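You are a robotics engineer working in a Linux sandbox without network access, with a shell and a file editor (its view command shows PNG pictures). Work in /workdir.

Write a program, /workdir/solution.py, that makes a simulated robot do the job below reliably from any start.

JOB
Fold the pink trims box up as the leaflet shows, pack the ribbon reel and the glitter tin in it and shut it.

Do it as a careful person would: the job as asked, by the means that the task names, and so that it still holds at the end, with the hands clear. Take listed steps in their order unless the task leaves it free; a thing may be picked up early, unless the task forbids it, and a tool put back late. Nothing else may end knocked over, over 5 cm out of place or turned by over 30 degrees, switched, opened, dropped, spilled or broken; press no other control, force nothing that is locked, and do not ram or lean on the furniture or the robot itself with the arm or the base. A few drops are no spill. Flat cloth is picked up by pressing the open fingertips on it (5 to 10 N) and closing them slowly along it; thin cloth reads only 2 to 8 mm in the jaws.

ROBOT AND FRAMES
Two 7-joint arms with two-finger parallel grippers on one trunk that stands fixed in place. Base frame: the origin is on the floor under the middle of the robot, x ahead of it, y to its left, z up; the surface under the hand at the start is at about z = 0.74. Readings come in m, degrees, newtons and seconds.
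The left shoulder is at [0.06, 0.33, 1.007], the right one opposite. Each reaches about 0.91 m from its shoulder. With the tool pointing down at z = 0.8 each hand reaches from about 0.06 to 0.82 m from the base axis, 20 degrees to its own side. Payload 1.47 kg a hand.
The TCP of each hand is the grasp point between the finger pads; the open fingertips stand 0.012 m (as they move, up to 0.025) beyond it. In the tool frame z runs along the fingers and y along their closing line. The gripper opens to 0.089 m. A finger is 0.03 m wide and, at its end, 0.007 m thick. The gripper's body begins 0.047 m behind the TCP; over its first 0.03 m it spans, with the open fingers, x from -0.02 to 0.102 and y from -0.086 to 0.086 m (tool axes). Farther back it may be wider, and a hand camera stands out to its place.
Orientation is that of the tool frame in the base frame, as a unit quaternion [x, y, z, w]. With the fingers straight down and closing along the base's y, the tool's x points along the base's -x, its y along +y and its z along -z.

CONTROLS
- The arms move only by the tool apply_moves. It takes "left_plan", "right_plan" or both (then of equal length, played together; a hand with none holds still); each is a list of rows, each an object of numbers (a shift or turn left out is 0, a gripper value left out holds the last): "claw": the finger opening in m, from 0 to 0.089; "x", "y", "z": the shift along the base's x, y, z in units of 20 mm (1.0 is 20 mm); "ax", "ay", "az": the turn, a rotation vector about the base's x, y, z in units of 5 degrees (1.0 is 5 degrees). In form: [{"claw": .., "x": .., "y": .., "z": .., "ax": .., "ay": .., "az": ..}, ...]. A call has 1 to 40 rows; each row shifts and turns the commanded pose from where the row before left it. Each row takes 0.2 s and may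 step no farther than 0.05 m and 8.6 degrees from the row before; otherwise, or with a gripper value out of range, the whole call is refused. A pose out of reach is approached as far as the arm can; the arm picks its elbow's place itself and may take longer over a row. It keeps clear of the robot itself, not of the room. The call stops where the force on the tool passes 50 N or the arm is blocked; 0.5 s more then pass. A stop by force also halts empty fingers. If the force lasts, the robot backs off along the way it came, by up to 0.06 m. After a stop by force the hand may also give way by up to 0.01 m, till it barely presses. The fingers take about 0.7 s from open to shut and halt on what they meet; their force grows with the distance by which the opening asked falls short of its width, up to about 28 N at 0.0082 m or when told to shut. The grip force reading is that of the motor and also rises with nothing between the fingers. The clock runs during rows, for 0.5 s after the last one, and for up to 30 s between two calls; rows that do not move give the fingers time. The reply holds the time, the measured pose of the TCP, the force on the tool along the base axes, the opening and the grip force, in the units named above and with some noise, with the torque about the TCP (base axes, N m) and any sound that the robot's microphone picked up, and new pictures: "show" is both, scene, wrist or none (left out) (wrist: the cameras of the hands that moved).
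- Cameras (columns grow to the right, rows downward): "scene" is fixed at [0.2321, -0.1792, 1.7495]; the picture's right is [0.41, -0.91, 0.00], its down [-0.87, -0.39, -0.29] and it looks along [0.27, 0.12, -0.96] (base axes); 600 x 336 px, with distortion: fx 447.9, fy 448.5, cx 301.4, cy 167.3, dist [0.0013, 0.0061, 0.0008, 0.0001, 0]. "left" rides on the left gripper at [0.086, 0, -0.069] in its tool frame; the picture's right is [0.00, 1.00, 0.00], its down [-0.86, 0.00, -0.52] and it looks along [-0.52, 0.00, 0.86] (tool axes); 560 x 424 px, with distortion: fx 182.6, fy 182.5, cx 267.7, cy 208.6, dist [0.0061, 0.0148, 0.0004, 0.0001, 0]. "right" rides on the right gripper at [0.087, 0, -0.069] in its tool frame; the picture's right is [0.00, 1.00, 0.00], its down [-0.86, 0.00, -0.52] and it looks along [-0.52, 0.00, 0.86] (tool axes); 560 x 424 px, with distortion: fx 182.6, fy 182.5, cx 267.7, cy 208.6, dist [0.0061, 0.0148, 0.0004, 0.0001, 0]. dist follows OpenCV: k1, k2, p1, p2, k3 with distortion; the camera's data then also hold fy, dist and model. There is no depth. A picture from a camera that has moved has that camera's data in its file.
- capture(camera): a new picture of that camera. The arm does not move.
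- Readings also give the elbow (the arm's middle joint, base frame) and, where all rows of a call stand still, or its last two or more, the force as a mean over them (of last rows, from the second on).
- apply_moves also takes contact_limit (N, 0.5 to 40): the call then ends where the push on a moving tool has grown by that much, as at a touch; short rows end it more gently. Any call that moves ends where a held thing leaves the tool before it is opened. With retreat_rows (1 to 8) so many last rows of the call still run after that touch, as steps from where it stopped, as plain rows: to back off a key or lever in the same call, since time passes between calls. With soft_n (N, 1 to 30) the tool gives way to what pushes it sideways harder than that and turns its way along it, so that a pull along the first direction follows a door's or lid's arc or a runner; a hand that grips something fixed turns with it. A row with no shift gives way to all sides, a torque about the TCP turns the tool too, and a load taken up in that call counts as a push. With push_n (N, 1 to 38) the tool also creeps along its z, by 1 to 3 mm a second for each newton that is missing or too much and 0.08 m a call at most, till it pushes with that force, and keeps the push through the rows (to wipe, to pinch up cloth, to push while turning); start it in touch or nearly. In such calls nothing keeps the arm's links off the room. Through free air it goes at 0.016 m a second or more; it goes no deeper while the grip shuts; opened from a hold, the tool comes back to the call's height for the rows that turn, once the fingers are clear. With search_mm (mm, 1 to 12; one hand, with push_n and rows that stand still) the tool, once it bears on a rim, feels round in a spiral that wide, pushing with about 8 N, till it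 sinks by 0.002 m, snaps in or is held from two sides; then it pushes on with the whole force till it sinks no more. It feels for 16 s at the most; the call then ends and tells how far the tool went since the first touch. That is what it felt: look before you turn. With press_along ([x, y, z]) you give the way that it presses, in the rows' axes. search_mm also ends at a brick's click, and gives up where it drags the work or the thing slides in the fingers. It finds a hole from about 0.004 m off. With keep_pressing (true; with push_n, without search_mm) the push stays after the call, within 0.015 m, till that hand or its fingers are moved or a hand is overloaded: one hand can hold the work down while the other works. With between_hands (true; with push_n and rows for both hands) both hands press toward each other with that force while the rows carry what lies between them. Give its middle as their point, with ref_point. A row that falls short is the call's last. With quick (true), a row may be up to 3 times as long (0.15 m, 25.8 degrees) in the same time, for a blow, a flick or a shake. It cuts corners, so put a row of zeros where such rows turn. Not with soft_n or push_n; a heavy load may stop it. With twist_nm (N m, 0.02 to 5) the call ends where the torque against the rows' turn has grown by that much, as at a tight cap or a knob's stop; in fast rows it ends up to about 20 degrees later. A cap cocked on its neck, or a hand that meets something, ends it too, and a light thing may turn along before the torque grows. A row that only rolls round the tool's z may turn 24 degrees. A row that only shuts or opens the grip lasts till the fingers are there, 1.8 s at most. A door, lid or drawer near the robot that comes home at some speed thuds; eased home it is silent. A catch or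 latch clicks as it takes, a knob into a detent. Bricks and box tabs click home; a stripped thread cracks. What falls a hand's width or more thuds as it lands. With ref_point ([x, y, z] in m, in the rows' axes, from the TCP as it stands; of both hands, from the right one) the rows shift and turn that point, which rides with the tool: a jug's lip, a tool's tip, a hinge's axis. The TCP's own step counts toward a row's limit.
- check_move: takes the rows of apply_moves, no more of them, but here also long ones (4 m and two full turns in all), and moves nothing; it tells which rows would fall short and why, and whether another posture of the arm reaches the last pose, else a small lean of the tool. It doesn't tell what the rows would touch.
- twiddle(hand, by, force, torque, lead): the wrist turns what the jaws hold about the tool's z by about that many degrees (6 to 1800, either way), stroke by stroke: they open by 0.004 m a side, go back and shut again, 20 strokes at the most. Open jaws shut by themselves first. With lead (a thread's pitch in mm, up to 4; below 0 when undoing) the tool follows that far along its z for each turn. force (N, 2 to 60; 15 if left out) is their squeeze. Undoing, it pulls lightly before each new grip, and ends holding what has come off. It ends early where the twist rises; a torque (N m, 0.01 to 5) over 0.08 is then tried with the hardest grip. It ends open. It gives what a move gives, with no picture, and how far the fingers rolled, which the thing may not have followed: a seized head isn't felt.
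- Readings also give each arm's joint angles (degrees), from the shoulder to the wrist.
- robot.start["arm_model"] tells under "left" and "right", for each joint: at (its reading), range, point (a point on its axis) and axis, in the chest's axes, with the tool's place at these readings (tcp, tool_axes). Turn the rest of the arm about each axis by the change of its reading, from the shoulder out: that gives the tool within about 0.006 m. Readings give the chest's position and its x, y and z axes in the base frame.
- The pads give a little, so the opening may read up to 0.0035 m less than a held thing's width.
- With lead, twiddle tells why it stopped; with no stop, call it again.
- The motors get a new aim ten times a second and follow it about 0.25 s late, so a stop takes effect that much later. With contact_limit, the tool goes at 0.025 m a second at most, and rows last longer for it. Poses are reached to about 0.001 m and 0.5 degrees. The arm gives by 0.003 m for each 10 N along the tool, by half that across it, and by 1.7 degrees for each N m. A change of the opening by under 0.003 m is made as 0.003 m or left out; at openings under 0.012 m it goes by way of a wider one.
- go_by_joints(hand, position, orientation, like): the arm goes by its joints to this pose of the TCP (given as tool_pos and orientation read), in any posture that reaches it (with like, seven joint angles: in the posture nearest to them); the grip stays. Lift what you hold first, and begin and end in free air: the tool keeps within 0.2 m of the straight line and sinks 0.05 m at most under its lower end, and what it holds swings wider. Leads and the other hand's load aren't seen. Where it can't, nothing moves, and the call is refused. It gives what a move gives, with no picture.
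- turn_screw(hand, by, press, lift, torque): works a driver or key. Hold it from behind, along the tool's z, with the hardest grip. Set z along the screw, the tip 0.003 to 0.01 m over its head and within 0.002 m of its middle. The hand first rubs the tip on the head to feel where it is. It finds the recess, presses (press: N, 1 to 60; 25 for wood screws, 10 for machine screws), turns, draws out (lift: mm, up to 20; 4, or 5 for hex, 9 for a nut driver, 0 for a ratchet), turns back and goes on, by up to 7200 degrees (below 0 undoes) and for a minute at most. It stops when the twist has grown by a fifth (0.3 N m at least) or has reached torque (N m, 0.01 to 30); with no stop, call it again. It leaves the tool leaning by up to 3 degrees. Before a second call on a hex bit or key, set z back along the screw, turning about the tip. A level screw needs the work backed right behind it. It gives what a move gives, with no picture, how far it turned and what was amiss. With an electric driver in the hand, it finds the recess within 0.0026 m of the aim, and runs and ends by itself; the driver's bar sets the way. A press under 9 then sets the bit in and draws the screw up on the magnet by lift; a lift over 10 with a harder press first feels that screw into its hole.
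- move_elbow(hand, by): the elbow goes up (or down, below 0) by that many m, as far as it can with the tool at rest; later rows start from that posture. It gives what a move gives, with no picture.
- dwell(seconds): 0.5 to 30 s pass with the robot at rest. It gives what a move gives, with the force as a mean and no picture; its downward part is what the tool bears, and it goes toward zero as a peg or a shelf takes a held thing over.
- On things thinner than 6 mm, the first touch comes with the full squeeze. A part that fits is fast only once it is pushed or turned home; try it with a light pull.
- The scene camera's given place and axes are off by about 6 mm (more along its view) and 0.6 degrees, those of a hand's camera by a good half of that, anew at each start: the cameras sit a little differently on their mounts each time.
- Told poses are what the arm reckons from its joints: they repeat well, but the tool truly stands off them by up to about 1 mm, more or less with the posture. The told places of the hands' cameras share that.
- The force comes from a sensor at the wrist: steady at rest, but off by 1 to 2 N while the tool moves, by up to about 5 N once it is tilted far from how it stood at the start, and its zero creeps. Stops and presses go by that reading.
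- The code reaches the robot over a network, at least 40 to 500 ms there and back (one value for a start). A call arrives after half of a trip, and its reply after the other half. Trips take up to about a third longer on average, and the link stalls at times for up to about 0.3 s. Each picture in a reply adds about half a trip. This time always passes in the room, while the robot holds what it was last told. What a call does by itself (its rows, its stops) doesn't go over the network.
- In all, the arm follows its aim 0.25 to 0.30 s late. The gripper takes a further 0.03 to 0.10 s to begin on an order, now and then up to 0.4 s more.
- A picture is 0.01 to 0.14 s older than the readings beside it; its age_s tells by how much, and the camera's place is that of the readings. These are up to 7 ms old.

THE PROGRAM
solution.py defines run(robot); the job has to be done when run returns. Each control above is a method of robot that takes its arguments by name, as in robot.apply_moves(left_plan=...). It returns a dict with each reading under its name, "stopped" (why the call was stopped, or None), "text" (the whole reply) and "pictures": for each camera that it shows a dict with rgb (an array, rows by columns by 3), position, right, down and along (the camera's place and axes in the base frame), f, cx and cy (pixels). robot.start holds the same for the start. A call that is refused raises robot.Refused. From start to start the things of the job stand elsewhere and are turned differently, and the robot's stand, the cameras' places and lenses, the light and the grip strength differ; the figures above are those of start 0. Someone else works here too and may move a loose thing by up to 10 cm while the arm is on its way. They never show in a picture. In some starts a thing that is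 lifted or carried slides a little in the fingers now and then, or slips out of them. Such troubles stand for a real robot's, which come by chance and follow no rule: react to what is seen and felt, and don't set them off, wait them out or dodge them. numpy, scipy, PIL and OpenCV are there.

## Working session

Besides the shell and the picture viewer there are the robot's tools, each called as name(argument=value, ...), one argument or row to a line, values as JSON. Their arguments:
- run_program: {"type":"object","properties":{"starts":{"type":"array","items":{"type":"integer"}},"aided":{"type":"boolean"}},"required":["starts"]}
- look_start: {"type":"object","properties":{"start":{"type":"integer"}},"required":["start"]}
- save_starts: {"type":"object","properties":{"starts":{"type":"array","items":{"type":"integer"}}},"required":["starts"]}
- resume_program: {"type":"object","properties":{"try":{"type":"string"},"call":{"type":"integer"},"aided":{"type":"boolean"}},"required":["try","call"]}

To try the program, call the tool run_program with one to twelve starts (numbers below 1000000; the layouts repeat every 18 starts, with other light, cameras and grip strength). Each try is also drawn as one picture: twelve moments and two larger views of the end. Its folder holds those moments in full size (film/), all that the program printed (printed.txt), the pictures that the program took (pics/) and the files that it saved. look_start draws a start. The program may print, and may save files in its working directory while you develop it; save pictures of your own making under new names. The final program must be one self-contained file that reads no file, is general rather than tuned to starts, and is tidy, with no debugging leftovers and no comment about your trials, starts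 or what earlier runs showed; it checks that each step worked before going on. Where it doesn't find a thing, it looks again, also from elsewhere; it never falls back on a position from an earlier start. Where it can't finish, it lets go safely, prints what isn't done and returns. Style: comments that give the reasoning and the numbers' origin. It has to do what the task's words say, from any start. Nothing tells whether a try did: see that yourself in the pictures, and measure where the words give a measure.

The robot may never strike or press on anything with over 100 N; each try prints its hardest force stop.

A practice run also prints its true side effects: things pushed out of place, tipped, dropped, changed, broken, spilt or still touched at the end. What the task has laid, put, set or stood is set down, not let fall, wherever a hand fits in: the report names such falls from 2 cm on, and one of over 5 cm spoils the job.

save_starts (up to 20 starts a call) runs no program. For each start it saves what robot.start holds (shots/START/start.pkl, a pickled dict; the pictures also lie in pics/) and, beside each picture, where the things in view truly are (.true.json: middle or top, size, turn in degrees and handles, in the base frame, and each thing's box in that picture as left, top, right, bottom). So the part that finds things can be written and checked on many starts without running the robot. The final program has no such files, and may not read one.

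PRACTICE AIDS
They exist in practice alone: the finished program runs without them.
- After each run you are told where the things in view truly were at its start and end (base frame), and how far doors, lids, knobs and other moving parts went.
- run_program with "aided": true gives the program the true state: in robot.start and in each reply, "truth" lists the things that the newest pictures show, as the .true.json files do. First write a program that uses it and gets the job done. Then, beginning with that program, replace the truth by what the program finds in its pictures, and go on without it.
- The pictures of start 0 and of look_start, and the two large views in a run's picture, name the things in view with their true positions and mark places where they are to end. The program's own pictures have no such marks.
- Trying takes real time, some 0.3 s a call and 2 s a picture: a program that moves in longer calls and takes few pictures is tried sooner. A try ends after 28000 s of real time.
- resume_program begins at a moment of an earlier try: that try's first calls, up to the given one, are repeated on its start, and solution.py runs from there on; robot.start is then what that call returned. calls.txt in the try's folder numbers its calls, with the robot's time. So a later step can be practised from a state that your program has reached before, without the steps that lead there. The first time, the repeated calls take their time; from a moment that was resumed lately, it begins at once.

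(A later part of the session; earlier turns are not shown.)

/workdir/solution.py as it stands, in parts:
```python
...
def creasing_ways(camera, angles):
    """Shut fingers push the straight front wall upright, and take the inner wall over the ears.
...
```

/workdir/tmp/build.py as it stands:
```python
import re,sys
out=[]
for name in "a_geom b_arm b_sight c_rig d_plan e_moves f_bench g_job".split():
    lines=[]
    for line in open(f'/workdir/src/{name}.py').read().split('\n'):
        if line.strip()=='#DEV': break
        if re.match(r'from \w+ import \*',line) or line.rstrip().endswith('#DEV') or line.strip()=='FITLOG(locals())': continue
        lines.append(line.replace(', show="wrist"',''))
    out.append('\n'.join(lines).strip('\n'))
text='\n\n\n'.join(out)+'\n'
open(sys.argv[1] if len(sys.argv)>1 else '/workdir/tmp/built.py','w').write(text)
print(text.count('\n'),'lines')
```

resume_program(
  try="102_start513",
  call=243,
  aided=true,
)

```text
start 513: the program ran to its end; ended at 590 s after 12 calls; force stops 0; side effects: trims box roll is still touched; trims box left side is still touched; picture: runs/112_start513/film.png
truly, at the start (base frame, m): pink trims box middle [0.664, -0.196, 0.741], turned 168.0 degrees; ribbon reel middle [0.541, 0.086, 0.755], turned 130.0 degrees; pink trims box inside top [0.663, -0.198, 0.743], turned 168.0 degrees; glitter tin middle [0.472, 0.028, 0.754], turned 130.0 degrees; ribbon board middle [0.507, 0.057, 0.743], turned 130.0 degrees; pink trims box right front ear middle [0.569, -0.076, 0.741], turned to -0.0 degrees (shut 90.0, open 0.0); pink trims box right back ear middle [0.528, -0.267, 0.741], turned to 0.0 degrees (shut 90.0, open 0.0); pink trims box right lid wing middle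 [0.518, -0.364, 0.741], turned to 0.0 degrees (shut 90.0, open 0.0); pink trims box right side middle [0.548, -0.171, 0.741], turned to -0.0 degrees (shut 90.0, open 0.0); pink trims box inner wall middle [0.697, -0.042, 0.741], turned to -0.0 degrees (shut 90.0, open 0.0); pink trims box wall top middle [0.691, -0.071, 0.741], turned to -0.0 degrees (shut 90.0, open 0.0); pink trims box back wall middle [0.643, -0.292, 0.741], turned to -0.0 degrees (shut 90.0, open 0.0); pink trims box front wall middle [0.685, -0.1, 0.741], turned to -0.0 degrees (shut 90.0, open 0.0); pink trims box lid middle [0.624, -0.383, 0.741], turned to 0.0 degrees (shut 90.0, open 0.0)
truly, at the end (base frame, m): pink trims box middle [0.52, -0.151, 0.742], turned 179.0 degrees; ribbon reel middle [0.541, 0.086, 0.755], turned 130.0 degrees; pink trims box inside top [0.52, -0.152, 0.743], turned 179.0 degrees; glitter tin middle [0.472, 0.028, 0.754], turned 130.0 degrees; pink trims box left side middle [0.611, -0.152, 0.768], turned to 90.2 degrees (shut 90.0, open 0.0); pink trims box wall top middle [0.521, -0.082, 0.795], turned to 84.4 degrees (shut 90.0, open 0.0); pink trims box left back ear middle [0.581, -0.218, 0.768], turned to 92.0 degrees (shut 90.0, open 0.0); pink trims box inner wall middle [0.521, -0.086, 0.769], turned to 94.7 degrees (shut 90.0, open 0.0); pink trims box front wall middle [0.521, -0.079, 0.768], turned to 89.5 degrees (shut 90.0, open 0.0); pink trims box right side middle [0.428, -0.15, 0.768], turned to 88.9 degrees (shut 90.0, open 0.0); pink trims box back wall middle [0.519, -0.249, 0.742], turned to -0.0 degrees (shut 90.0, open 0.0); pink trims box right back ear middle [0.457, -0.217, 0.769], turned to 91.9 degrees (shut 90.0, open 0.0);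 ribbon board middle [0.507, 0.057, 0.743], turned 130.0 degrees; pink trims box left lid wing middle [0.625, -0.346, 0.742], turned to 0.1 degrees (shut 90.0, open 0.0); pink trims box lid middle [0.518, -0.342, 0.742], turned to 0.0 degrees (shut 90.0, open 0.0); pink trims box right lid wing middle [0.411, -0.344, 0.742], turned to 0.4 degrees (shut 90.0, open 0.0)
truly, parts that move: pink trims box right front ear turns from 90 (shut) to 0 (open) degrees: -0 at the start, -0 to 137.2 on the way, 89.6 at the end; pink trims box right back ear turns from 90 (shut) to 0 (open) degrees: 0 at the start, 0 to 159.6 on the way, 91.9 at the end; pink trims box right lid wing turns from 90 (shut) to 0 (open) degrees: 0 at the start, 0 to 0.4 on the way, 0.4 at the end; pink trims box right side turns from 90 (shut) to 0 (open) degrees: -0 at the start, -0 to 123.9 on the way, 88.9 at the end; pink trims box inner wall turns from 90 (shut) to 0 (open) degrees: -0 at the start, -0 to 108.7 on the way, 94.7 at the end; pink trims box wall top turns from 90 (shut) to 0 (open) degrees: -0 at the start, -0 to 98.4 on the way, 84.4 at the end; pink trims box back wall turns from 90 (shut) to 0 (open) degrees: -0 at the start, -0.3 to 0.4 on the way, -0 at the end; pink trims box front wall turns from 90 (shut) to 0 (open) degrees: -0 at the start, -0 to 90.3 on the way, 89.5 at the end
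left [-1. -0. -0.] (35, 12) tip [  35.9 -171.8  129.8] want [  35.  -176.6   33.6] FW=32 IW=1 LBE=92 LFE=85 LS=90 RBE=92 RFE=79 RS=73 WT=6 Place(x=np.float64(519.6686728756433), y=np.float64(-150.50000603736635), yaw=np.float64(179.65515599649956)) holder [-90.6  13.5  46.7]
```

```bash
cd /workdir && cp tmp/final_102.py solution.py; cat tmp/last.txt; grep tip runs/112*/dev.txt | cut -c1-200
```

```text
== slant (35, 12) camera [-1. -0. -0.] holder tip [-90.6   0.6  26. ] est err [0.9 0.4 0. ] -0.11377043673962817 work err [0.9 4.7]
17 [ 35.3 -34.7  55.7] F[0.3 0.4 5. ] w0 FW=90 IW=11 LFE=90 LS=90 RFE=96 RS=89 WT=87 clicks 0
20 [ 35.1 -41.9  37.3] F[0.4 2.4 6.8] w0 FW=90 IW=40 LFE=90 LS=90 RFE=92 RS=90 WT=98 clicks 0
32 [ 36.5 -60.3  58.6] F[-0.8  1.9  1.5] w56 FW=86 IW=28 LFE=89 LS=90 RFE=89 RS=88 WT=84 clicks 0
-4 [ 36.8 -59.9  36.8] F[-0.1  1.3  1.3] w56 FW=86 IW=28 LFE=89 LS=90 RFE=89 RS=88 WT=84 clicks 0
False [ 36.8 -55.6   8.5] F[-0.1  0.7  1.1] w36 FW=89 IW=54 LFE=90 LS=90 RFE=90 RS=90 WT=97 clicks 0
end [ 35.3 -66.7  60. ] F[-0.2 -0.6  1.2] w0 FW=90 IW=95 LFE=90 LS=90 RFE=90 RS=89 WT=84 clicks 2
#1   l tip[ 34.7 -33.7  55.7] e[-0.4  1.1  3.3] F[0.3 0.4 5. ] w0 FW=90 IW=11 LBE=92 LFE=90 LS=90 RBE=92 RFE=96 RS=89 WT=87 box[-1.   0.6]
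#2   l tip[ 34.9 -42.1  37.3] e[-0.1  2.9  5.3] F[0.4 2.4 6.8] w0 FW=90 IW=40 LBE=92 LFE=90 LS=90 RBE=92 RFE=92 RS=90 WT=98 box[-0.4 -0.4]
#3   l tip[ 35.  -62.2  58.6] e[-0.   0.8  1. ] F[-0.8  1.9  1.5] w56 FW=86 IW=28 LBE=92 LFE=89 LS=90 RBE=92 RFE=89 RS=88 WT=84 box[-1.  -1.7]
#4   l tip[ 35.3 -61.7  36.8] e[0.4 0.6 0.5] F[-0.1  1.3  1.3] w56 FW=86 IW=28 LBE=92 LFE=89 LS=90 RBE=92 RFE=89 RS=88 WT=84 box[-1.1 -1.6]
#5   l tip[ 35.  -58.3   8.5] e[-0.1  0.3 -0.2] F[-0.1  0.7  1.1] w36 FW=89 IW=54 LBE=92 LFE=90 LS=90 RBE=92 RFE=90 RS=90 WT=97 box[-1.3 -2.4]
#6   l tip[ 34.8 -66.6   9.7] e[-0.1  1.7  1.3] F[0.2 2.6 1.4] w20
#7   l tip[ 35.2 -69.2   8.9] e[ 0.4 -0.6  0.3] F[0.8 0.1 2.9] w9 FW=90 IW=109 LBE=92 LFE=90 LS=90 RBE=92 RFE=90 RS=88 WT=72 box[-1.4 -0.7]
#8   l tip[ 34.9 -68.2  66.6] e[ 0.  -0.2 -0.6] F[-0.2 -0.1 -0.2] w0
#9   l tip[ 33.6 -67.1  60. ] e[-1.3  0.9 14.8] F[-0.2 -0.6  1.2] w0 FW=90 IW=95 LBE=92 LFE=90 LS=90 RBE=92 RFE=90 RS=89 WT=84 box[-1.4 -0.2] :: heard: click, click stopped in row 3 (left hand): TOUCH
```

```bash
cd /workdir && python tmp/build.py solution.py && cp solution.py tmp/final_113.py && cp -r src src_113 && diff tmp/final_102.py solution.py; python -m py_compile solution.py && awk 'length>120' solution.py | wc -l; grep -n "Dev\.\|SAY\|open(\|truth\|pickle" solution.py; python - <<'EOF'
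import solution as s, numpy as np, importlib.util
sp=importlib.util.spec_from_file_location('old','tmp/final_102.py'); o=importlib.util.module_from_spec(sp); sp.loader.exec_module(o)
for a in ({'front wall':33,'wall top':7,'inner wall':1},{'front wall':40},{'front wall':40,'wall top':25,'inner wall':8},{'front wall':47,'wall top':45,'inner wall':5},{'front wall':50,'wall top':54,'inner wall':15}):
    n=s.creasing_ways(s.U,a); m=o.creasing_ways(o.U,a)
    print(a,len(n),len(m),'same start',all(np.allclose(x.p,y.p) for x,y in zip(n[:11],m[:11])),'same end',all(np.allclose(x.p,y.p) for x,y in zip(n[-18:],m[-18:])))
EOF
```

```text
1890 lines
1070a1071,1074
> def wall_bend(angles):
>     return angles.get("wall top", 0) + angles.get("inner wall", 0)
> 
> 
1085,1093c1089,1105
<     # The fingers reach well below the edge and then rise faster than it, so that their friction
<     # pulls the wall straight. A push along the wall would buckle it at the wrong crease.
<     R, shift = fold(angles)["inner wall"]
<     edge = R @ (-FRONT_EDGE * V) + shift
<     slope = np.degrees(np.arctan2(edge[2], -edge[1] - WALL_HINGE))
<     ways = [behind(edge, 29, 11)]
<     ways += [behind(on_front_wall(angle, FRONT_EDGE - WALL_HINGE), depth)
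<              for angle, depth in zip(np.linspace(min(slope, 60), 65, 3), (29, 25, 21))]
<     ways += [shut(on_front_wall(angle, 94), angle - 90, tilt) for angle, tilt in ((76, 20), (90, 10))]
---
>     def outer_face(wall, distance):
>         R, shift = fold({**angles, "front wall": wall})["inner wall"]
>         return R @ (-distance * V) + shift
> 
>     wall, bend = angles["front wall"], wall_bend(angles)
>     if bend < 35:
>         # The fingers reach well below the edge and then rise faster than it, so that their friction
>         # pulls the wall straight. A push along the wall would buckle it at the wrong crease.
>         edge = outer_face(wall, FRONT_EDGE)
>         slope = np.degrees(np.arctan2(edge[2], -edge[1] - WALL_HINGE))
>         ways = [behind(edge, 29, 11)]
>         ways += [behind(on_front_wall(angle, FRONT_EDGE - WALL_HINGE), depth)
>                  for angle, depth in zip(np.linspace(min(slope, 60), 65, 3), (29, 25, 21))]
>         ways += [shut(on_front_wall(angle, 94), angle - 90, tilt) for angle, tilt in ((76, 20), (90, 10))]
>     else:
>         # A half creased wall is pushed 10 mm above its creases, where they have little to bear.
>         ways = [shut(outer_face(angle, 142), angle + bend - 90, 10) for angle in np.linspace(wall - 15, 96, 6)]
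1094a1107,1108
>     # The free side's ear stands high, is dragged inward by up to 25 degrees and would prop the
>     # inner wall up. It slides back when the wall, once level, is eased up again.
1096,1097c1110,1111
<         (25, 5), (50, 5), (70, 0), (90, 0), (105, 0), (120, 0), (135, -4), (150, -8),
<         (150, -8), (135, -12), (122, -17), (110, -22))]
---
>         (25, 5), (50, 5), (70, 0), (90, 0), (105, 0), (85, 0), (70, 0), (105, 0), (85, 0), (70, 0), (105, 0),
>         (120, 0), (135, -4), (150, -8), (150, -8), (135, -12), (122, -17), (110, -22)) if angle > bend + 5]
1612c1626
<         opening = roof_ways if self.angle("wall top") + self.angle("inner wall") > 45 else creasing_ways
---
>         opening = roof_ways if wall_bend(self.angles) > 70 else creasing_ways
0
{'front wall': 33, 'wall top': 7, 'inner wall': 1} 35 29 same start True same end True
{'front wall': 40} 35 29 same start True same end True
{'front wall': 40, 'wall top': 25, 'inner wall': 8} 34 29 same start False same end True
{'front wall': 47, 'wall top': 45, 'inner wall': 5} 33 29 same start False same end True
{'front wall': 50, 'wall top': 54, 'inner wall': 15} 30 29 same start False same end True
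```

run_program(
  starts=[528,529,530,531,532,533,534,535,536,537,538,539],
  aided=false,
)

```text
start 528: the program ran to its end; ended at 1162 s after 454 calls; force stops 0; side effects: none; picture: runs/113_start528/film.png
truly, at the start (base frame, m): pink trims box middle [0.525, -0.113, 0.741], turned -157.0 degrees; ribbon reel middle [0.597, 0.185, 0.755], turned 18.0 degrees; pink trims box inside top [0.526, -0.115, 0.743], turned -157.0 degrees; glitter tin middle [0.569, 0.271, 0.754], turned 18.0 degrees; pink trims box right side middle [0.416, -0.159, 0.741], turned to -0.0 degrees (shut 90.0, open 0.0); pink trims box right back ear middle [0.454, -0.249, 0.741], turned to 0.0 degrees (shut 90.0, open 0.0); pink trims box right front ear middle [0.378, -0.069, 0.741], turned to -0.0 degrees (shut 90.0, open 0.0); pink trims box back wall middle [0.563, -0.204, 0.741], turned to -0.0 degrees (shut 90.0, open 0.0); pink trims box right lid wing middle [0.501, -0.334, 0.741], turned to 0.0 degrees (shut 90.0, open 0.0); pink trims box front wall middle [0.487, -0.022, 0.741], turned to -0.0 degrees (shut 90.0, open 0.0); pink trims box lid middle [0.599, -0.289, 0.741], turned to 0.0 degrees (shut 90.0, open 0.0); pink trims box wall top middle [0.475, 0.005, 0.741], turned to -0.0 degrees (shut 90.0, open 0.0); ribbon board middle [0.583, 0.228, 0.743], turned 18.0 degrees; pink trims box inner wall middle [0.464, 0.032, 0.741], turned to -0.0 degrees (shut 90.0, open 0.0); pink trims box left side middle [0.634, -0.067, 0.741], turned to -0.0 degrees (shut 90.0, open 0.0); pink trims box left back ear middle [0.671, -0.157, 0.741], turned to 0.0 degrees (shut 90.0, open 0.0)
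truly, at the end (base frame, m): pink trims box middle [0.527, -0.058, 0.741], turned -180.0 degrees; ribbon board middle [0.583, 0.228, 0.743], turned 18.0 degrees; pink trims box wall top middle [0.527, 0.01, 0.795], turned to 81.8 degrees (shut 90.0, open 0.0)
truly, parts that move: pink trims box right side turns from 90 (shut) to 0 (open) degrees: -0 at the start, -0 to 129.7 on the way, 89.7 at the end; pink trims box right back ear turns from 90 (shut) to 0 (open) degrees: 0 at the start, 0 to 161.4 on the way, 89.6 at the end; pink trims box right front ear turns from 90 (shut) to 0 (open) degrees: -0 at the start, -0 to 142.2 on the way, 89.6 at the end; pink trims box back wall turns from 90 (shut) to 0 (open) degrees: -0 at the start, -0.2 to 90.6 on the way, 87.8 at the end; pink trims box right lid wing turns from 90 (shut) to 0 (open) degrees: 0 at the start, -0.2 to 172 on the way, 99.1 at the end; pink trims box front wall turns from 90 (shut) to 0 (open) degrees: -0 at the start, -0 to 90.5 on the way, 89.5 at the end; pink trims box lid turns from 90 (shut) to 0 (open) degrees: 0 at the start, -0.1 to 94.3 on the way, 94.3 at the end; pink trims box wall top turns from 90 (shut) to 0 (open) degrees: -0 at the start, -0 to 98.1 on the way, 81.8 at the end
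The box is folded, packed and shut.

start 529: the program ran to its end; ended at 1168 s after 462 calls; force stops 0; side effects: none; picture: runs/113_start529/film.png
truly, at the start (base frame, m): pink trims box middle [0.526, -0.184, 0.741], turned -178.0 degrees; ribbon reel middle [0.478, 0.13, 0.755], turned 138.0 degrees; pink trims box inside top [0.526, -0.186, 0.743], turned -178.0 degrees; glitter tin middle [0.418, 0.063, 0.754], turned 138.0 degrees; ribbon board middle [0.448, 0.096, 0.743], turned 138.0 degrees; pink trims box back wall middle [0.53, -0.282, 0.741], turned to -0.0 degrees (shut 90.0, open 0.0); pink trims box right back ear middle [0.412, -0.286, 0.741], turned to 0.0 degrees (shut 90.0, open 0.0); pink trims box right side middle [0.408, -0.188, 0.741], turned to -0.0 degrees (shut 90.0, open 0.0); pink trims box lid middle [0.533, -0.375, 0.741], turned to 0.0 degrees (shut 90.0, open 0.0); pink trims box right lid wing middle [0.426, -0.382, 0.741], turned to 0.0 degrees (shut 90.0, open 0.0); pink trims box inner wall middle [0.521, -0.027, 0.741], turned to -0.0 degrees (shut 90.0, open 0.0); pink trims box left back ear middle [0.648, -0.277, 0.741], turned to 0.0 degrees (shut 90.0, open 0.0); pink trims box wall top middle [0.522, -0.056, 0.741], turned to -0.0 degrees (shut 90.0, open 0.0); pink trims box left side middle [0.644, -0.18, 0.741], turned to -0.0 degrees (shut 90.0, open 0.0); pink trims box front wall middle [0.523, -0.086, 0.741], turned to -0.0 degrees (shut 90.0, open 0.0); pink trims box right front ear middle [0.405, -0.091, 0.741], turned to -0.0 degrees (shut 90.0, open 0.0)
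truly, at the end (base frame, m): pink trims box middle [0.463, -0.182, 0.741], turned 180.0 degrees; ribbon reel middle [0.426, -0.181, 0.752], turned 138.0 degrees; pink trims box inside top [0.463, -0.184, 0.743], turned 180.0 degrees; glitter tin middle [0.499, -0.178, 0.751], turned 138.0 degrees; ribbon board middle [0.448, 0.096, 0.743], turned 138.0 degrees; pink trims box right back ear middle [0.4, -0.25, 0.768], turned to 89.6 degrees (shut 90.0, open 0.0); pink trims box back wall middle [0.463, -0.255, 0.768], turned to 87.8 degrees (shut 90.0, open 0.0)
truly, parts that move: pink trims box back wall turns from 90 (shut) to 0 (open) degrees: -0 at the start, -0.3 to 90.6 on the way, 87.8 at the end; pink trims box right back ear turns from 90 (shut) to 0 (open) degrees: 0 at the start, 0 to 160.4 on the way, 89.6 at the end; pink trims box right side turns from 90 (shut) to 0 (open) degrees: -0 at the start, -0 to 128.1 on the way, 89.7 at the end; pink trims box lid turns from 90 (shut) to 0 (open) degrees: 0 at the start, -0.1 to 94.4 on the way, 94.4 at the end; pink trims box right lid wing turns from 90 (shut) to 0 (open) degrees: 0 at the start, 0 to 172 on the way, 98.7 at the end; pink trims box inner wall turns from 90 (shut) to 0 (open) degrees: -0 at the start, -0 to 108.6 on the way, 96.4 at the end; pink trims box left back ear turns from 90 (shut) to 0 (open) degrees: 0 at the start, 0 to 160.4 on the way, 89.7 at the end; pink trims box wall top turns from 90 (shut) to 0 (open) degrees: -0 at the start, -0 to 97.7 on the way, 82.8 at the end
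The box is folded, packed and shut.

start 530: the program ran to its end; ended at 934 s after 433 calls; force stops 0; side effects: none; picture: runs/113_start530/film.png
truly, at the start (base frame, m): pink trims box middle [0.345, -0.152, 0.741], turned 174.0 degrees; ribbon reel middle [0.324, 0.138, 0.755], turned 4.0 degrees; pink trims box inside top [0.345, -0.153, 0.743], turned 174.0 degrees; glitter tin middle [0.319, 0.228, 0.754], turned 4.0 degrees; pink trims box left side middle [0.463, -0.164, 0.741], turned to -0.0 degrees (shut 90.0, open 0.0); pink trims box left back ear middle [0.452, -0.261, 0.741], turned to 0.0 degrees (shut 90.0, open 0.0); pink trims box left front ear middle [0.473, -0.067, 0.741], turned to -0.0 degrees (shut 90.0, open 0.0); pink trims box back wall middle [0.334, -0.249, 0.741], turned to -0.0 degrees (shut 90.0, open 0.0); pink trims box front wall middle [0.356, -0.054, 0.741], turned to -0.0 degrees (shut 90.0, open 0.0); ribbon board middle [0.322, 0.183, 0.743], turned 4.0 degrees; pink trims box wall top middle [0.359, -0.024, 0.741], turned to -0.0 degrees (shut 90.0, open 0.0); pink trims box left lid wing middle [0.43, -0.356, 0.741], turned to 0.0 degrees (shut 90.0, open 0.0); pink trims box inner wall middle [0.362, 0.005, 0.741], turned to -0.0 degrees (shut 90.0, open 0.0); pink trims box lid middle [0.324, -0.342, 0.741], turned to 0.0 degrees (shut 90.0, open 0.0); trims box leaflet middle [0.724, -0.166, 0.873], turned -101.0 degrees; pink trims box right side middle [0.228, -0.139, 0.741], turned to -0.0 degrees (shut 90.0, open 0.0)
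truly, at the end (base frame, m): ribbon board middle [0.322, 0.183, 0.743], turned 4.0 degrees; pink trims box wall top middle [0.442, 0.034, 0.795], turned to 83.2 degrees (shut 90.0, open 0.0); pink trims box front wall middle [0.442, 0.038, 0.768], turned to 89.5 degrees (shut 90.0, open 0.0); pink trims box inner wall middle [0.442, 0.03, 0.769], turned to 95.9 degrees (shut 90.0, open 0.0); pink trims box lid flap middle [0.442, 0.026, 0.768], turned to 85.7 degrees (shut 90.0, open 0.0); pink trims box right side middle [0.35, -0.034, 0.768], turned to 89.7 degrees (shut 90.0, open 0.0)
truly, parts that move: pink trims box left side turns from 90 (shut) to 0 (open) degrees: -0 at the start, -0 to 130.8 on the way, 89.7 at the end; pink trims box left back ear turns from 90 (shut) to 0 (open) degrees: 0 at the start, 0 to 161.9 on the way, 90.9 at the end; pink trims box left front ear turns from 90 (shut) to 0 (open) degrees: -0 at the start, -0 to 135 on the way, 89.6 at the end; pink trims box back wall turns from 90 (shut) to 0 (open) degrees: -0 at the start, -0.2 to 90.6 on the way, 87.9 at the end; pink trims box front wall turns from 90 (shut) to 0 (open) degrees: -0 at the start, -0 to 90.2 on the way, 89.5 at the end; pink trims box wall top turns from 90 (shut) to 0 (open) degrees: -0 at the start, -0 to 98 on the way, 83.2 at the end; pink trims box left lid wing turns from 90 (shut) to 0 (open) degrees: 0 at the start, 0 to 172 on the way, 98.1 at the end; pink trims box inner wall turns from 90 (shut) to 0 (open) degrees: -0 at the start, -0 to 109 on the way, 95.9 at the end
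The box is folded, packed and shut.

start 531: the program ran to its end; ended at 1067 s after 473 calls; force stops 0; side effects: none; picture: runs/113_start531/film.png
truly, at the start (base frame, m): pink trims box middle [0.664, -0.196, 0.741], turned 168.0 degrees; ribbon reel middle [0.541, 0.086, 0.755], turned 130.0 degrees; pink trims box inside top [0.663, -0.198, 0.743], turned 168.0 degrees; glitter tin middle [0.472, 0.028, 0.754], turned 130.0 degrees; ribbon board middle [0.507, 0.057, 0.743], turned 130.0 degrees; pink trims box right back ear middle [0.528, -0.267, 0.741], turned to 0.0 degrees (shut 90.0, open 0.0); pink trims box right lid wing middle [0.518, -0.364, 0.741], turned to 0.0 degrees (shut 90.0, open 0.0); pink trims box right side middle [0.548, -0.171, 0.741], turned to -0.0 degrees (shut 90.0, open 0.0); pink trims box lid middle [0.624, -0.383, 0.741], turned to 0.0 degrees (shut 90.0, open 0.0); pink trims box back wall middle [0.643, -0.292, 0.741], turned to -0.0 degrees (shut 90.0, open 0.0); pink trims box lid flap middle [0.605, -0.47, 0.741], turned to 0.0 degrees (shut 90.0, open 0.0); pink trims box right front ear middle [0.569, -0.076, 0.741], turned to -0.0 degrees (shut 90.0, open 0.0); pink trims box left lid wing middle [0.727, -0.409, 0.741], turned to 0.0 degrees (shut 90.0, open 0.0); pink trims box left back ear middle [0.759, -0.316, 0.741], turned to 0.0 degrees (shut 90.0, open 0.0); pink trims box inner wall middle [0.697, -0.042, 0.741], turned to -0.0 degrees (shut 90.0, open 0.0); pink trims box front wall middle [0.685, -0.1, 0.741], turned to -0.0 degrees (shut 90.0, open 0.0)
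truly, at the end (base frame, m): pink trims box middle [0.524, -0.167, 0.741], turned 180.0 degrees; ribbon board middle [0.507, 0.057, 0.743], turned 130.0 degrees
truly, parts that move: pink trims box right back ear turns from 90 (shut) to 0 (open) degrees: 0 at the start, 0 to 161.5 on the way, 91.1 at the end; pink trims box right lid wing turns from 90 (shut) to 0 (open) degrees: 0 at the start, 0 to 172 on the way, 98.1 at the end; pink trims box right side turns from 90 (shut) to 0 (open) degrees: -0 at the start, -0 to 128.7 on the way, 89.6 at the end; pink trims box lid turns from 90 (shut) to 0 (open) degrees: 0 at the start, -0.1 to 93.7 on the way, 93.7 at the end; pink trims box back wall turns from 90 (shut) to 0 (open) degrees: -0 at the start, -0.2 to 90.6 on the way, 87.9 at the end; pink trims box lid flap turns from 90 (shut) to 0 (open) degrees: 0 at the start, 0 to 129.3 on the way, 86.2 at the end; pink trims box right front ear turns from 90 (shut) to 0 (open) degrees: -0 at the start, -0 to 134.9 on the way, 89.6 at the end; pink trims box left lid wing turns from 90 (shut) to 0 (open) degrees: 0 at the start, 0 to 172 on the way, 98.2 at the end
The box is folded, packed and shut.

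start 532: the program ran to its end; ended at 878 s after 372 calls; force stops 0; side effects: none; picture: runs/113_start532/film.png
truly, at the start (base frame, m): pink trims box middle [0.507, -0.191, 0.741], turned -161.0 degrees; ribbon reel middle [0.436, 0.077, 0.755], turned -39.0 degrees; pink trims box inside top [0.508, -0.193, 0.743], turned -161.0 degrees; glitter tin middle [0.493, 0.147, 0.754], turned -39.0 degrees; ribbon board middle [0.465, 0.112, 0.743], turned -39.0 degrees; pink trims box back wall middle [0.539, -0.284, 0.741], turned to -0.0 degrees (shut 90.0, open 0.0); pink trims box right back ear middle [0.427, -0.322, 0.741], turned to 0.0 degrees (shut 90.0, open 0.0); pink trims box inner wall middle [0.455, -0.042, 0.741], turned to -0.0 degrees (shut 90.0, open 0.0); pink trims box lid middle [0.569, -0.372, 0.741], turned to 0.0 degrees (shut 90.0, open 0.0); pink trims box left front ear middle [0.587, -0.06, 0.741], turned to -0.0 degrees (shut 90.0, open 0.0); pink trims box right side middle [0.395, -0.23, 0.741], turned to -0.0 degrees (shut 90.0, open 0.0); pink trims box right lid wing middle [0.469, -0.41, 0.741], turned to 0.0 degrees (shut 90.0, open 0.0); pink trims box wall top middle [0.465, -0.07, 0.741], turned to -0.0 degrees (shut 90.0, open 0.0); pink trims box front wall middle [0.475, -0.098, 0.741], turned to -0.0 degrees (shut 90.0, open 0.0); pink trims box left back ear middle [0.65, -0.245, 0.741], turned to 0.0 degrees (shut 90.0, open 0.0); pink trims box left lid wing middle [0.672, -0.34, 0.741], turned to 0.0 degrees (shut 90.0, open 0.0)
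truly, at the end (base frame, m): pink trims box middle [0.473, -0.121, 0.742], turned -179.0 degrees; ribbon reel middle [0.436, 0.077, 0.755], turned -39.0 degrees; pink trims box inside top [0.473, -0.123, 0.743], turned -179.0 degrees; glitter tin middle [0.493, 0.147, 0.754], turned -39.0 degrees; pink trims box right lid wing middle [0.368, -0.317, 0.742], turned to 0.2 degrees (shut 90.0, open 0.0); pink trims box lid flap middle [0.476, -0.401, 0.741], turned to 0.0 degrees (shut 90.0, open 0.0); ribbon board middle [0.465, 0.112, 0.743], turned -39.0 degrees; pink trims box lid middle [0.475, -0.313, 0.741], turned to 0.0 degrees (shut 90.0, open 0.0)
truly, parts that move: pink trims box back wall turns from 90 (shut) to 0 (open) degrees: -0 at the start, -0.3 to 0.1 on the way, -0 at the end; pink trims box right back ear turns from 90 (shut) to 0 (open) degrees: 0 at the start, 0 to 162.4 on the way, 93.8 at the end; pink trims box inner wall turns from 90 (shut) to 0 (open) degrees: -0 at the start, -0 to 109 on the way, 91.7 at the end; pink trims box lid turns from 90 (shut) to 0 (open) degrees: 0 at the start, -0.1 to 0.2 on the way, 0 at the end; pink trims box left front ear turns from 90 (shut) to 0 (open) degrees: -0 at the start, -0 to 139 on the way, 89.6 at the end; pink trims box right side turns from 90 (shut) to 0 (open) degrees: -0 at the start, -0 to 129.3 on the way, 89.6 at the end; pink trims box right lid wing turns from 90 (shut) to 0 (open) degrees: 0 at the start, 0 to 0.3 on the way, 0.2 at the end; pink trims box wall top turns from 90 (shut) to 0 (open) degrees: -0 at the start, -0 to 98.1 on the way, 87.5 at the end
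Stopped: 6 attempts to roll the inner wall over failed. Not done: roll the inner wall over; press the tabs into their slots; fold up the right lid wing; fold up the left lid wing; fold up the lid flap; pack the ribbon reel; pack the glitter tin; shut the lid.

start 533: the program ran to its end; ended at 1089 s after 492 calls; force stops 0; side effects: none; picture: runs/113_start533/film.png
truly, at the start (base frame, m): pink trims box middle [0.605, -0.119, 0.741], turned -169.0 degrees; ribbon reel middle [0.497, 0.221, 0.755], turned -174.0 degrees; pink trims box inside top [0.605, -0.12, 0.743], turned -169.0 degrees; glitter tin middle [0.506, 0.131, 0.754], turned -174.0 degrees; pink trims box right back ear middle [0.509, -0.238, 0.741], turned to 0.0 degrees (shut 90.0, open 0.0); pink trims box right lid wing middle [0.538, -0.33, 0.741], turned to 0.0 degrees (shut 90.0, open 0.0); pink trims box right side middle [0.489, -0.142, 0.741], turned to -0.0 degrees (shut 90.0, open 0.0); ribbon board middle [0.501, 0.176, 0.743], turned -174.0 degrees; pink trims box back wall middle [0.624, -0.215, 0.741], turned to -0.0 degrees (shut 90.0, open 0.0); pink trims box lid middle [0.643, -0.306, 0.741], turned to 0.0 degrees (shut 90.0, open 0.0); pink trims box right front ear middle [0.47, -0.046, 0.741], turned to -0.0 degrees (shut 90.0, open 0.0); pink trims box lid flap middle [0.66, -0.393, 0.741], turned to 0.0 degrees (shut 90.0, open 0.0); pink trims box inner wall middle [0.574, 0.036, 0.741], turned to 0.0 degrees (shut 90.0, open 0.0); pink trims box front wall middle [0.586, -0.022, 0.741], turned to -0.0 degrees (shut 90.0, open 0.0); pink trims box wall top middle [0.58, 0.007, 0.741], turned to -0.0 degrees (shut 90.0, open 0.0); pink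 trims box left back ear middle [0.74, -0.191, 0.741], turned to 0.0 degrees (shut 90.0, open 0.0)
truly, at the end (base frame, m): pink trims box middle [0.555, -0.104, 0.741], turned 180.0 degrees; ribbon board middle [0.501, 0.176, 0.743], turned -174.0 degrees
truly, parts that move: pink trims box right back ear turns from 90 (shut) to 0 (open) degrees: 0 at the start, 0 to 162.4 on the way, 90.7 at the end; pink trims box right lid wing turns from 90 (shut) to 0 (open) degrees: 0 at the start, 0 to 172 on the way, 98.1 at the end; pink trims box right side turns from 90 (shut) to 0 (open) degrees: -0 at the start, -0 to 130.9 on the way, 89.7 at the end; pink trims box back wall turns from 90 (shut) to 0 (open) degrees: -0 at the start, -0.2 to 90.6 on the way, 87.9 at the end; pink trims box lid turns from 90 (shut) to 0 (open) degrees: 0 at the start, -0.1 to 94.3 on the way, 94.3 at the end; pink trims box right front ear turns from 90 (shut) to 0 (open) degrees: -0 at the start, -0 to 132.8 on the way, 89.6 at the end; pink trims box lid flap turns from 90 (shut) to 0 (open) degrees: 0 at the start, 0 to 130.1 on the way, 85.5 at the end; pink trims box inner wall turns from 90 (shut) to 0 (open) degrees: 0 at the start, 0 to 109.1 on the way, 97.8 at the end
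The box is folded, packed and shut.

start 534: the program ran to its end; ended at 906 s after 435 calls; force stops 0; side effects: none; picture: runs/113_start534/film.png
truly, at the start (base frame, m): pink trims box middle [0.426, -0.142, 0.741], turned 175.0 degrees; ribbon reel middle [0.437, 0.113, 0.755], turned -11.0 degrees; pink trims box inside top [0.426, -0.144, 0.743], turned 175.0 degrees; glitter tin middle [0.454, 0.202, 0.754], turned -11.0 degrees; ribbon board middle [0.445, 0.158, 0.743], turned -11.0 degrees; pink trims box right side middle [0.308, -0.133, 0.741], turned to -0.0 degrees (shut 90.0, open 0.0); pink trims box front wall middle [0.434, -0.044, 0.741], turned to -0.0 degrees (shut 90.0, open 0.0); pink trims box right front ear middle [0.317, -0.035, 0.741], turned to -0.0 degrees (shut 90.0, open 0.0); pink trims box back wall middle [0.418, -0.24, 0.741], turned to -0.0 degrees (shut 90.0, open 0.0); pink trims box right back ear middle [0.3, -0.23, 0.741], turned to 0.0 degrees (shut 90.0, open 0.0); pink trims box wall top middle [0.437, -0.015, 0.741], turned to -0.0 degrees (shut 90.0, open 0.0); pink trims box inner wall middle [0.439, 0.015, 0.741], turned to 0.0 degrees (shut 90.0, open 0.0); pink trims box left side middle [0.544, -0.152, 0.741], turned to -0.0 degrees (shut 90.0, open 0.0); pink trims box left front ear middle [0.552, -0.055, 0.741], turned to -0.0 degrees (shut 90.0, open 0.0); pink trims box left back ear middle [0.536, -0.249, 0.741], turned to 0.0 degrees (shut 90.0, open 0.0); pink trims box lid middle [0.41, -0.333, 0.741], turned to 0.0 degrees (shut 90.0, open 0.0)
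truly, at the end (base frame, m): pink trims box middle [0.428, -0.167, 0.742], turned 180.0 degrees; ribbon reel middle [0.441, 0.143, 0.755], turned -12.0 degrees; pink trims box inside top [0.428, -0.169, 0.743], turned 180.0 degrees; glitter tin middle [0.455, 0.203, 0.754], turned -11.0 degrees; pink trims box right lid wing middle [0.343, -0.361, 0.761], turned to 98.5 degrees (shut 90.0, open 0.0); pink trims box lid flap middle [0.427, -0.43, 0.763], turned to 76.1 degrees (shut 90.0, open 0.0); ribbon board middle [0.446, 0.157, 0.743], turned -11.0 degrees; pink trims box lid middle [0.427, -0.358, 0.742], turned to 0.0 degrees (shut 90.0, open 0.0); pink trims box left lid wing middle [0.511, -0.362, 0.761], turned to 98.5 degrees (shut 90.0, open 0.0); pink trims box right back ear middle [0.365, -0.235, 0.768], turned to 90.1 degrees (shut 90.0, open 0.0); pink trims box back wall middle [0.427, -0.265, 0.742], turned to -0.0 degrees (shut 90.0, open 0.0)
truly, parts that move: pink trims box right side turns from 90 (shut) to 0 (open) degrees: -0 at the start, -0 to 129.6 on the way, 89.5 at the end; pink trims box front wall turns from 90 (shut) to 0 (open) degrees: -0 at the start, -0 to 90.5 on the way, 89.5 at the end; pink trims box right front ear turns from 90 (shut) to 0 (open) degrees: -0 at the start, -0 to 139.1 on the way, 89.6 at the end; pink trims box back wall turns from 90 (shut) to 0 (open) degrees: -0 at the start, -0.5 to 0.1 on the way, -0 at the end; pink trims box right back ear turns from 90 (shut) to 0 (open) degrees: 0 at the start, 0 to 156.4 on the way, 90.1 at the end; pink trims box wall top turns from 90 (shut) to 0 (open) degrees: -0 at the start, -0 to 98.2 on the way, 84.4 at the end; pink trims box inner wall turns from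 90 (shut) to 0 (open) degrees: 0 at the start, 0 to 109.6 on the way, 94.8 at the end; pink trims box left side turns from 90 (shut) to 0 (open) degrees: -0 at the start, -0 to 130.9 on the way, 88.9 at the end
While trying to pack the ribbon reel: the fingers met something on their way down.
While trying to pack the ribbon reel: the fingers met something on their way down.
While trying to pack the ribbon reel: the fingers met something on their way down.
While trying to pack the ribbon reel: the fingers met something on their way down.
While trying to pack the ribbon reel: the fingers met something on their way down.
While trying to pack the ribbon reel: the fingers met something on their way down.
Stopped: 6 attempts to pack the ribbon reel failed. Not done: pack the ribbon reel; pack the glitter tin; shut the lid.

start 535: the program ran to its end; ended at 1032 s after 448 calls; force stops 0; side effects: none; picture: runs/113_start535/film.png
truly, at the start (base frame, m): pink trims box middle [0.448, -0.21, 0.741], turned 174.0 degrees; ribbon reel middle [0.542, 0.099, 0.755], turned 43.0 degrees; pink trims box inside top [0.448, -0.212, 0.743], turned 174.0 degrees; glitter tin middle [0.48, 0.165, 0.754], turned 43.0 degrees; pink trims box back wall middle [0.437, -0.308, 0.741], turned to -0.0 degrees (shut 90.0, open 0.0); pink trims box left back ear middle [0.554, -0.32, 0.741], turned to 0.0 degrees (shut 90.0, open 0.0); pink trims box left side middle [0.566, -0.223, 0.741], turned to -0.0 degrees (shut 90.0, open 0.0); pink trims box lid middle [0.427, -0.4, 0.741], turned to 0.0 degrees (shut 90.0, open 0.0); pink trims box right back ear middle [0.32, -0.293, 0.741], turned to 0.0 degrees (shut 90.0, open 0.0); pink trims box right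 side middle [0.331, -0.197, 0.741], turned to -0.0 degrees (shut 90.0, open 0.0); pink trims box front wall middle [0.459, -0.112, 0.741], turned to -0.0 degrees (shut 90.0, open 0.0); pink trims box left lid wing middle [0.532, -0.415, 0.741], turned to 0.0 degrees (shut 90.0, open 0.0); pink trims box left front ear middle [0.576, -0.126, 0.741], turned to -0.0 degrees (shut 90.0, open 0.0); pink trims box wall top middle [0.463, -0.083, 0.741], turned to -0.0 degrees (shut 90.0, open 0.0); pink trims box right lid wing middle [0.32, -0.391, 0.741], turned to 0.0 degrees (shut 90.0, open 0.0); pink trims box right front ear middle [0.342, -0.1, 0.741], turned to -0.0 degrees (shut 90.0, open 0.0)
truly, at the end (base frame, m): ribbon board middle [0.511, 0.132, 0.743], turned 43.0 degrees; pink trims box wall top middle [0.453, 0.01, 0.795], turned to 81.7 degrees (shut 90.0, open 0.0); pink trims box front wall middle [0.453, 0.014, 0.768], turned to 89.5 degrees (shut 90.0, open 0.0); pink trims box inner wall middle [0.453, 0.007, 0.769], turned to 97.4 degrees (shut 90.0, open 0.0)
truly, parts that move: pink trims box back wall turns from 90 (shut) to 0 (open) degrees: -0 at the start, -0.3 to 90.5 on the way, 87.8 at the end; pink trims box left back ear turns from 90 (shut) to 0 (open) degrees: 0 at the start, 0 to 158.8 on the way, 89.5 at the end; pink trims box left side turns from 90 (shut) to 0 (open) degrees: -0 at the start, -0 to 130.8 on the way, 89.7 at the end; pink trims box lid turns from 90 (shut) to 0 (open) degrees: 0 at the start, -0.1 to 94.7 on the way, 94.7 at the end; pink trims box right back ear turns from 90 (shut) to 0 (open) degrees: 0 at the start, 0 to 156.1 on the way, 89.5 at the end; pink trims box right side turns from 90 (shut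) to 0 (open) degrees: -0 at the start, -0 to 129.5 on the way, 89.7 at the end; pink trims box front wall turns from 90 (shut) to 0 (open) degrees: -0 at the start, -0 to 90.1 on the way, 89.5 at the end; pink trims box left lid wing turns from 90 (shut) to 0 (open) degrees: 0 at the start, 0 to 172 on the way, 98.5 at the end
The box is folded, packed and shut.

start 536: the program ran to its end; ended at 930 s after 417 calls; force stops 0; side effects: none; picture: runs/113_start536/film.png
truly, at the start (base frame, m): pink trims box middle [0.48, -0.197, 0.741], turned -141.0 degrees; ribbon reel middle [0.492, 0.206, 0.755], turned -147.0 degrees; pink trims box inside top [0.481, -0.199, 0.743], turned -141.0 degrees; glitter tin middle [0.541, 0.131, 0.754], turned -147.0 degrees; pink trims box right side middle [0.389, -0.272, 0.741], turned to 0.0 degrees (shut 90.0, open 0.0); pink trims box right front ear middle [0.327, -0.196, 0.741], turned to -0.0 degrees (shut 90.0, open 0.0); pink trims box front wall middle [0.418, -0.121, 0.741], turned to -0.0 degrees (shut 90.0, open 0.0); ribbon board middle [0.517, 0.168, 0.743], turned -147.0 degrees; pink trims box wall top middle [0.399, -0.098, 0.741], turned to -0.0 degrees (shut 90.0, open 0.0); pink trims box right back ear middle [0.451, -0.347, 0.741], turned to 0.0 degrees (shut 90.0, open 0.0); pink trims box back wall middle [0.542, -0.273, 0.741], turned to -0.0 degrees (shut 90.0, open 0.0); pink trims box inner wall middle [0.381, -0.075, 0.741], turned to 0.0 degrees (shut 90.0, open 0.0); pink trims box left side middle [0.572, -0.123, 0.741], turned to -0.0 degrees (shut 90.0, open 0.0); pink trims box left front ear middle [0.51, -0.047, 0.741], turned to -0.0 degrees (shut 90.0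, open 0.0); pink trims box right lid wing middle [0.52, -0.416, 0.741], turned to 0.0 degrees (shut 90.0, open 0.0); pink trims box left back ear middle [0.633, -0.198, 0.741], turned to 0.0 degrees (shut 90.0, open 0.0)
truly, at the end (base frame, m): ribbon board middle [0.517, 0.168, 0.743], turned -147.0 degrees; pink trims box wall top middle [0.489, 0.004, 0.795], turned to 84.1 degrees (shut 90.0, open 0.0); pink trims box front wall middle [0.489, 0.007, 0.768], turned to 89.5 degrees (shut 90.0, open 0.0)
truly, parts that move: pink trims box right side turns from 90 (shut) to 0 (open) degrees: 0 at the start, 0 to 130 on the way, 89.7 at the end; pink trims box right front ear turns from 90 (shut) to 0 (open) degrees: -0 at the start, -0 to 137.2 on the way, 89.6 at the end; pink trims box front wall turns from 90 (shut) to 0 (open) degrees: -0 at the start, -0 to 90.5 on the way, 89.5 at the end; pink trims box wall top turns from 90 (shut) to 0 (open) degrees: -0 at the start, -0 to 98.5 on the way, 84.1 at the end; pink trims box right back ear turns from 90 (shut) to 0 (open) degrees: 0 at the start, 0 to 160.6 on the way, 90.1 at the end; pink trims box back wall turns from 90 (shut) to 0 (open) degrees: -0 at the start, -0.4 to 90.5 on the way, 87.8 at the end; pink trims box inner wall turns from 90 (shut) to 0 (open) degrees: 0 at the start, -0.1 to 108.7 on the way, 95.1 at the end; pink trims box left side turns from 90 (shut) to 0 (open) degrees: -0 at the start, -0 to 131.5 on the way, 89.7 at the end
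The box is folded, packed and shut.

start 537: the program ran to its end; ended at 967 s after 448 calls; force stops 0; side effects: none; picture: runs/113_start537/film.png
truly, at the start (base frame, m): pink trims box middle [0.506, -0.178, 0.741], turned 147.0 degrees; ribbon reel middle [0.537, 0.198, 0.755], turned 134.0 degrees; pink trims box inside top [0.505, -0.18, 0.743], turned 147.0 degrees; glitter tin middle [0.473, 0.135, 0.754], turned 134.0 degrees; ribbon board middle [0.505, 0.167, 0.743], turned 134.0 degrees; pink trims box left back ear middle [0.551, -0.325, 0.741], turned to 0.0 degrees (shut 90.0, open 0.0); pink trims box left lid wing middle [0.489, -0.4, 0.741], turned to 0.0 degrees (shut 90.0, open 0.0); pink trims box left side middle [0.605, -0.243, 0.741], turned to -0.0 degrees (shut 90.0, open 0.0); pink trims box back wall middle [0.452, -0.26, 0.741], turned to -0.0 degrees (shut 90.0, open 0.0); pink trims box right front ear middle [0.461, -0.032, 0.741], turned to -0.0 degrees (shut 90.0, open 0.0); pink trims box lid middle [0.401, -0.338, 0.741], turned to 0.0 degrees (shut 90.0, open 0.0); pink trims box left front ear middle [0.658, -0.162, 0.741], turned to -0.0 degrees (shut 90.0, open 0.0); pink trims box lid flap middle [0.352, -0.412, 0.741], turned to 0.0 degrees (shut 90.0, open 0.0); pink trims box inner wall middle [0.592, -0.047, 0.741], turned to -0.0 degrees (shut 90.0, open 0.0); pink trims box right back ear middle [0.354, -0.195, 0.741], turned to 0.0 degrees (shut 90.0, open 0.0); pink trims box wall top middle [0.576, -0.071, 0.741], turned to -0.0 degrees (shut 90.0, open 0.0)
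truly, at the end (base frame, m): ribbon board middle [0.505, 0.167, 0.743], turned 134.0 degrees; pink trims box wall top middle [0.507, 0.008, 0.795], turned to 81.7 degrees (shut 90.0, open 0.0)
truly, parts that move: pink trims box left back ear turns from 90 (shut) to 0 (open) degrees: 0 at the start, 0 to 162.4 on the way, 91.4 at the end; pink trims box left lid wing turns from 90 (shut) to 0 (open) degrees: 0 at the start, 0 to 172 on the way, 98.2 at the end; pink trims box left side turns from 90 (shut) to 0 (open) degrees: -0 at the start, -0 to 131.6 on the way, 89.7 at the end; pink trims box back wall turns from 90 (shut) to 0 (open) degrees: -0 at the start, -0.1 to 90.6 on the way, 87.9 at the end; pink trims box right front ear turns from 90 (shut) to 0 (open) degrees: -0 at the start, -0 to 143.7 on the way, 89.6 at the end; pink trims box lid turns from 90 (shut) to 0 (open) degrees: 0 at the start, -0.1 to 93.6 on the way, 93.6 at the end; pink trims box left front ear turns from 90 (shut) to 0 (open) degrees: -0 at the start, -0 to 139.8 on the way, 89.6 at the end; pink trims box lid flap turns from 90 (shut) to 0 (open) degrees: 0 at the start, 0 to 129.9 on the way, 86.2 at the end
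The box is folded, packed and shut.

start 538: the program ran to its end; ended at 1192 s after 498 calls; force stops 0; side effects: none; picture: runs/113_start538/film.png
truly, at the start (base frame, m): pink trims box middle [0.576, -0.258, 0.741], turned -178.0 degrees; ribbon reel middle [0.553, 0.108, 0.755], turned -177.0 degrees; pink trims box inside top [0.576, -0.26, 0.743], turned -178.0 degrees; glitter tin middle [0.558, 0.018, 0.754], turned -177.0 degrees; pink trims box right back ear middle [0.461, -0.359, 0.741], turned to 0.0 degrees (shut 90.0, open 0.0); pink trims box right side middle [0.458, -0.261, 0.741], turned to -0.0 degrees (shut 90.0, open 0.0); pink trims box right lid wing middle [0.475, -0.455, 0.741], turned to 0.0 degrees (shut 90.0, open 0.0); ribbon board middle [0.556, 0.063, 0.743], turned -177.0 degrees; pink trims box back wall middle [0.579, -0.356, 0.741], turned to -0.0 degrees (shut 90.0, open 0.0); pink trims box right front ear middle [0.455, -0.164, 0.741], turned to -0.0 degrees (shut 90.0, open 0.0); pink trims box lid middle [0.582, -0.449, 0.741], turned to 0.0 degrees (shut 90.0, open 0.0); pink trims box front wall middle [0.573, -0.16, 0.741], turned to -0.0 degrees (shut 90.0, open 0.0); pink trims box lid flap middle [0.584, -0.538, 0.741], turned to 0.0 degrees (shut 90.0, open 0.0); pink trims box inner wall middle [0.571, -0.1, 0.741], turned to -0.0 degrees (shut 90.0, open 0.0); pink trims box wall top middle [0.572, -0.13, 0.741], turned to -0.0 degrees (shut 90.0, open 0.0); pink trims box left back ear middle [0.697, -0.352, 0.741], turned to 0.0 degrees (shut 90.0, open 0.0)
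truly, at the end (base frame, m): pink trims box middle [0.576, -0.21, 0.741], turned 180.0 degrees
truly, parts that move: pink trims box right back ear turns from 90 (shut) to 0 (open) degrees: 0 at the start, 0 to 161 on the way, 90 at the end; pink trims box right side turns from 90 (shut) to 0 (open) degrees: -0 at the start, -0 to 128.2 on the way, 89.7 at the end; pink trims box right lid wing turns from 90 (shut) to 0 (open) degrees: 0 at the start, 0 to 172 on the way, 98.5 at the end; pink trims box back wall turns from 90 (shut) to 0 (open) degrees: -0 at the start, -0.2 to 90.6 on the way, 87.8 at the end; pink trims box right front ear turns from 90 (shut) to 0 (open) degrees: -0 at the start, -0 to 144.4 on the way, 89.6 at the end; pink trims box lid turns from 90 (shut) to 0 (open) degrees: 0 at the start, -0.1 to 94.2 on the way, 94.2 at the end; pink trims box front wall turns from 90 (shut) to 0 (open) degrees: -0 at the start, -0 to 90.5 on the way, 89.5 at the end; pink trims box lid flap turns from 90 (shut) to 0 (open) degrees: 0 at the start, 0 to 128.6 on the way, 85.6 at the end
The box is folded, packed and shut.

start 539: the program ran to its end; ended at 1001 s after 451 calls; force stops 0; side effects: none; picture: runs/113_start539/film.png
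truly, at the start (base frame, m): pink trims box middle [0.339, -0.089, 0.741], turned 174.0 degrees; ribbon reel middle [0.481, 0.186, 0.755], turned 104.0 degrees; pink trims box inside top [0.339, -0.09, 0.743], turned 174.0 degrees; glitter tin middle [0.393, 0.165, 0.754], turned 104.0 degrees; pink trims box left side middle [0.457, -0.101, 0.741], turned to -0.0 degrees (shut 90.0, open 0.0); ribbon board middle [0.437, 0.175, 0.743], turned 104.0 degrees; pink trims box left back ear middle [0.446, -0.198, 0.741], turned to 0.0 degrees (shut 90.0, open 0.0); pink trims box left front ear middle [0.467, -0.004, 0.741], turned to -0.0 degrees (shut 90.0, open 0.0); pink trims box back wall middle [0.329, -0.186, 0.741], turned to -0.0 degrees (shut 90.0, open 0.0); pink trims box front wall middle [0.349, 0.009, 0.741], turned to -0.0 degrees (shut 90.0, open 0.0); pink trims box wall top middle [0.353, 0.039, 0.741], turned to -0.0 degrees (shut 90.0, open 0.0); pink trims box inner wall middle [0.356, 0.068, 0.741], turned to -0.0 degrees (shut 90.0, open 0.0); pink trims box left lid wing middle [0.425, -0.293, 0.741], turned to 0.0 degrees (shut 90.0, open 0.0); trims box leaflet middle [0.72, -0.001, 0.873], turned -75.0 degrees; pink trims box lid middle [0.319, -0.279, 0.741], turned to 0.0 degrees (shut 90.0, open 0.0); pink trims box right side middle [0.222, -0.076, 0.741], turned to -0.0 degrees (shut 90.0, open 0.0)
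truly, at the end (base frame, m): ribbon board middle [0.437, 0.175, 0.743], turned 104.0 degrees; pink trims box wall top middle [0.358, 0.085, 0.795], turned to 84.4 degrees (shut 90.0, open 0.0); pink trims box front wall middle [0.357, 0.088, 0.768], turned to 89.5 degrees (shut 90.0, open 0.0); pink trims box lid flap middle [0.361, 0.077, 0.766], turned to 84.8 degrees (shut 90.0, open 0.0); pink trims box lid middle [0.385, 0.014, 0.791], turned to 95.0 degrees (shut 90.0, open 0.0); pink trims box left side middle [0.468, 0.053, 0.768], turned to 89.8 degrees (shut 90.0, open 0.0); pink trims box right side middle [0.297, -0.011, 0.768], turned to 89.8 degrees (shut 90.0, open 0.0); pink trims box right lid wing middle [0.305, -0.013, 0.771], turned to 98.0 degrees (shut 90.0, open 0.0)
truly, parts that move: pink trims box left side turns from 90 (shut) to 0 (open) degrees: -0 at the start, -0 to 131 on the way, 89.8 at the end; pink trims box left back ear turns from 90 (shut) to 0 (open) degrees: 0 at the start, 0 to 161.4 on the way, 89.7 at the end; pink trims box left front ear turns from 90 (shut) to 0 (open) degrees: -0 at the start, -0 to 135.8 on the way, 89.6 at the end; pink trims box back wall turns from 90 (shut) to 0 (open) degrees: -0 at the start, -0.3 to 90.5 on the way, 87.8 at the end; pink trims box front wall turns from 90 (shut) to 0 (open) degrees: -0 at the start, -0 to 90 on the way, 89.5 at the end; pink trims box wall top turns from 90 (shut) to 0 (open) degrees: -0 at the start, -0 to 97.6 on the way, 84.4 at the end; pink trims box inner wall turns from 90 (shut) to 0 (open) degrees: -0 at the start, -0 to 108.8 on the way, 94.8 at the end; pink trims box left lid wing turns from 90 (shut) to 0 (open) degrees: 0 at the start, 0 to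 172 on the way, 98.1 at the end
The box is folded, packed and shut.
```

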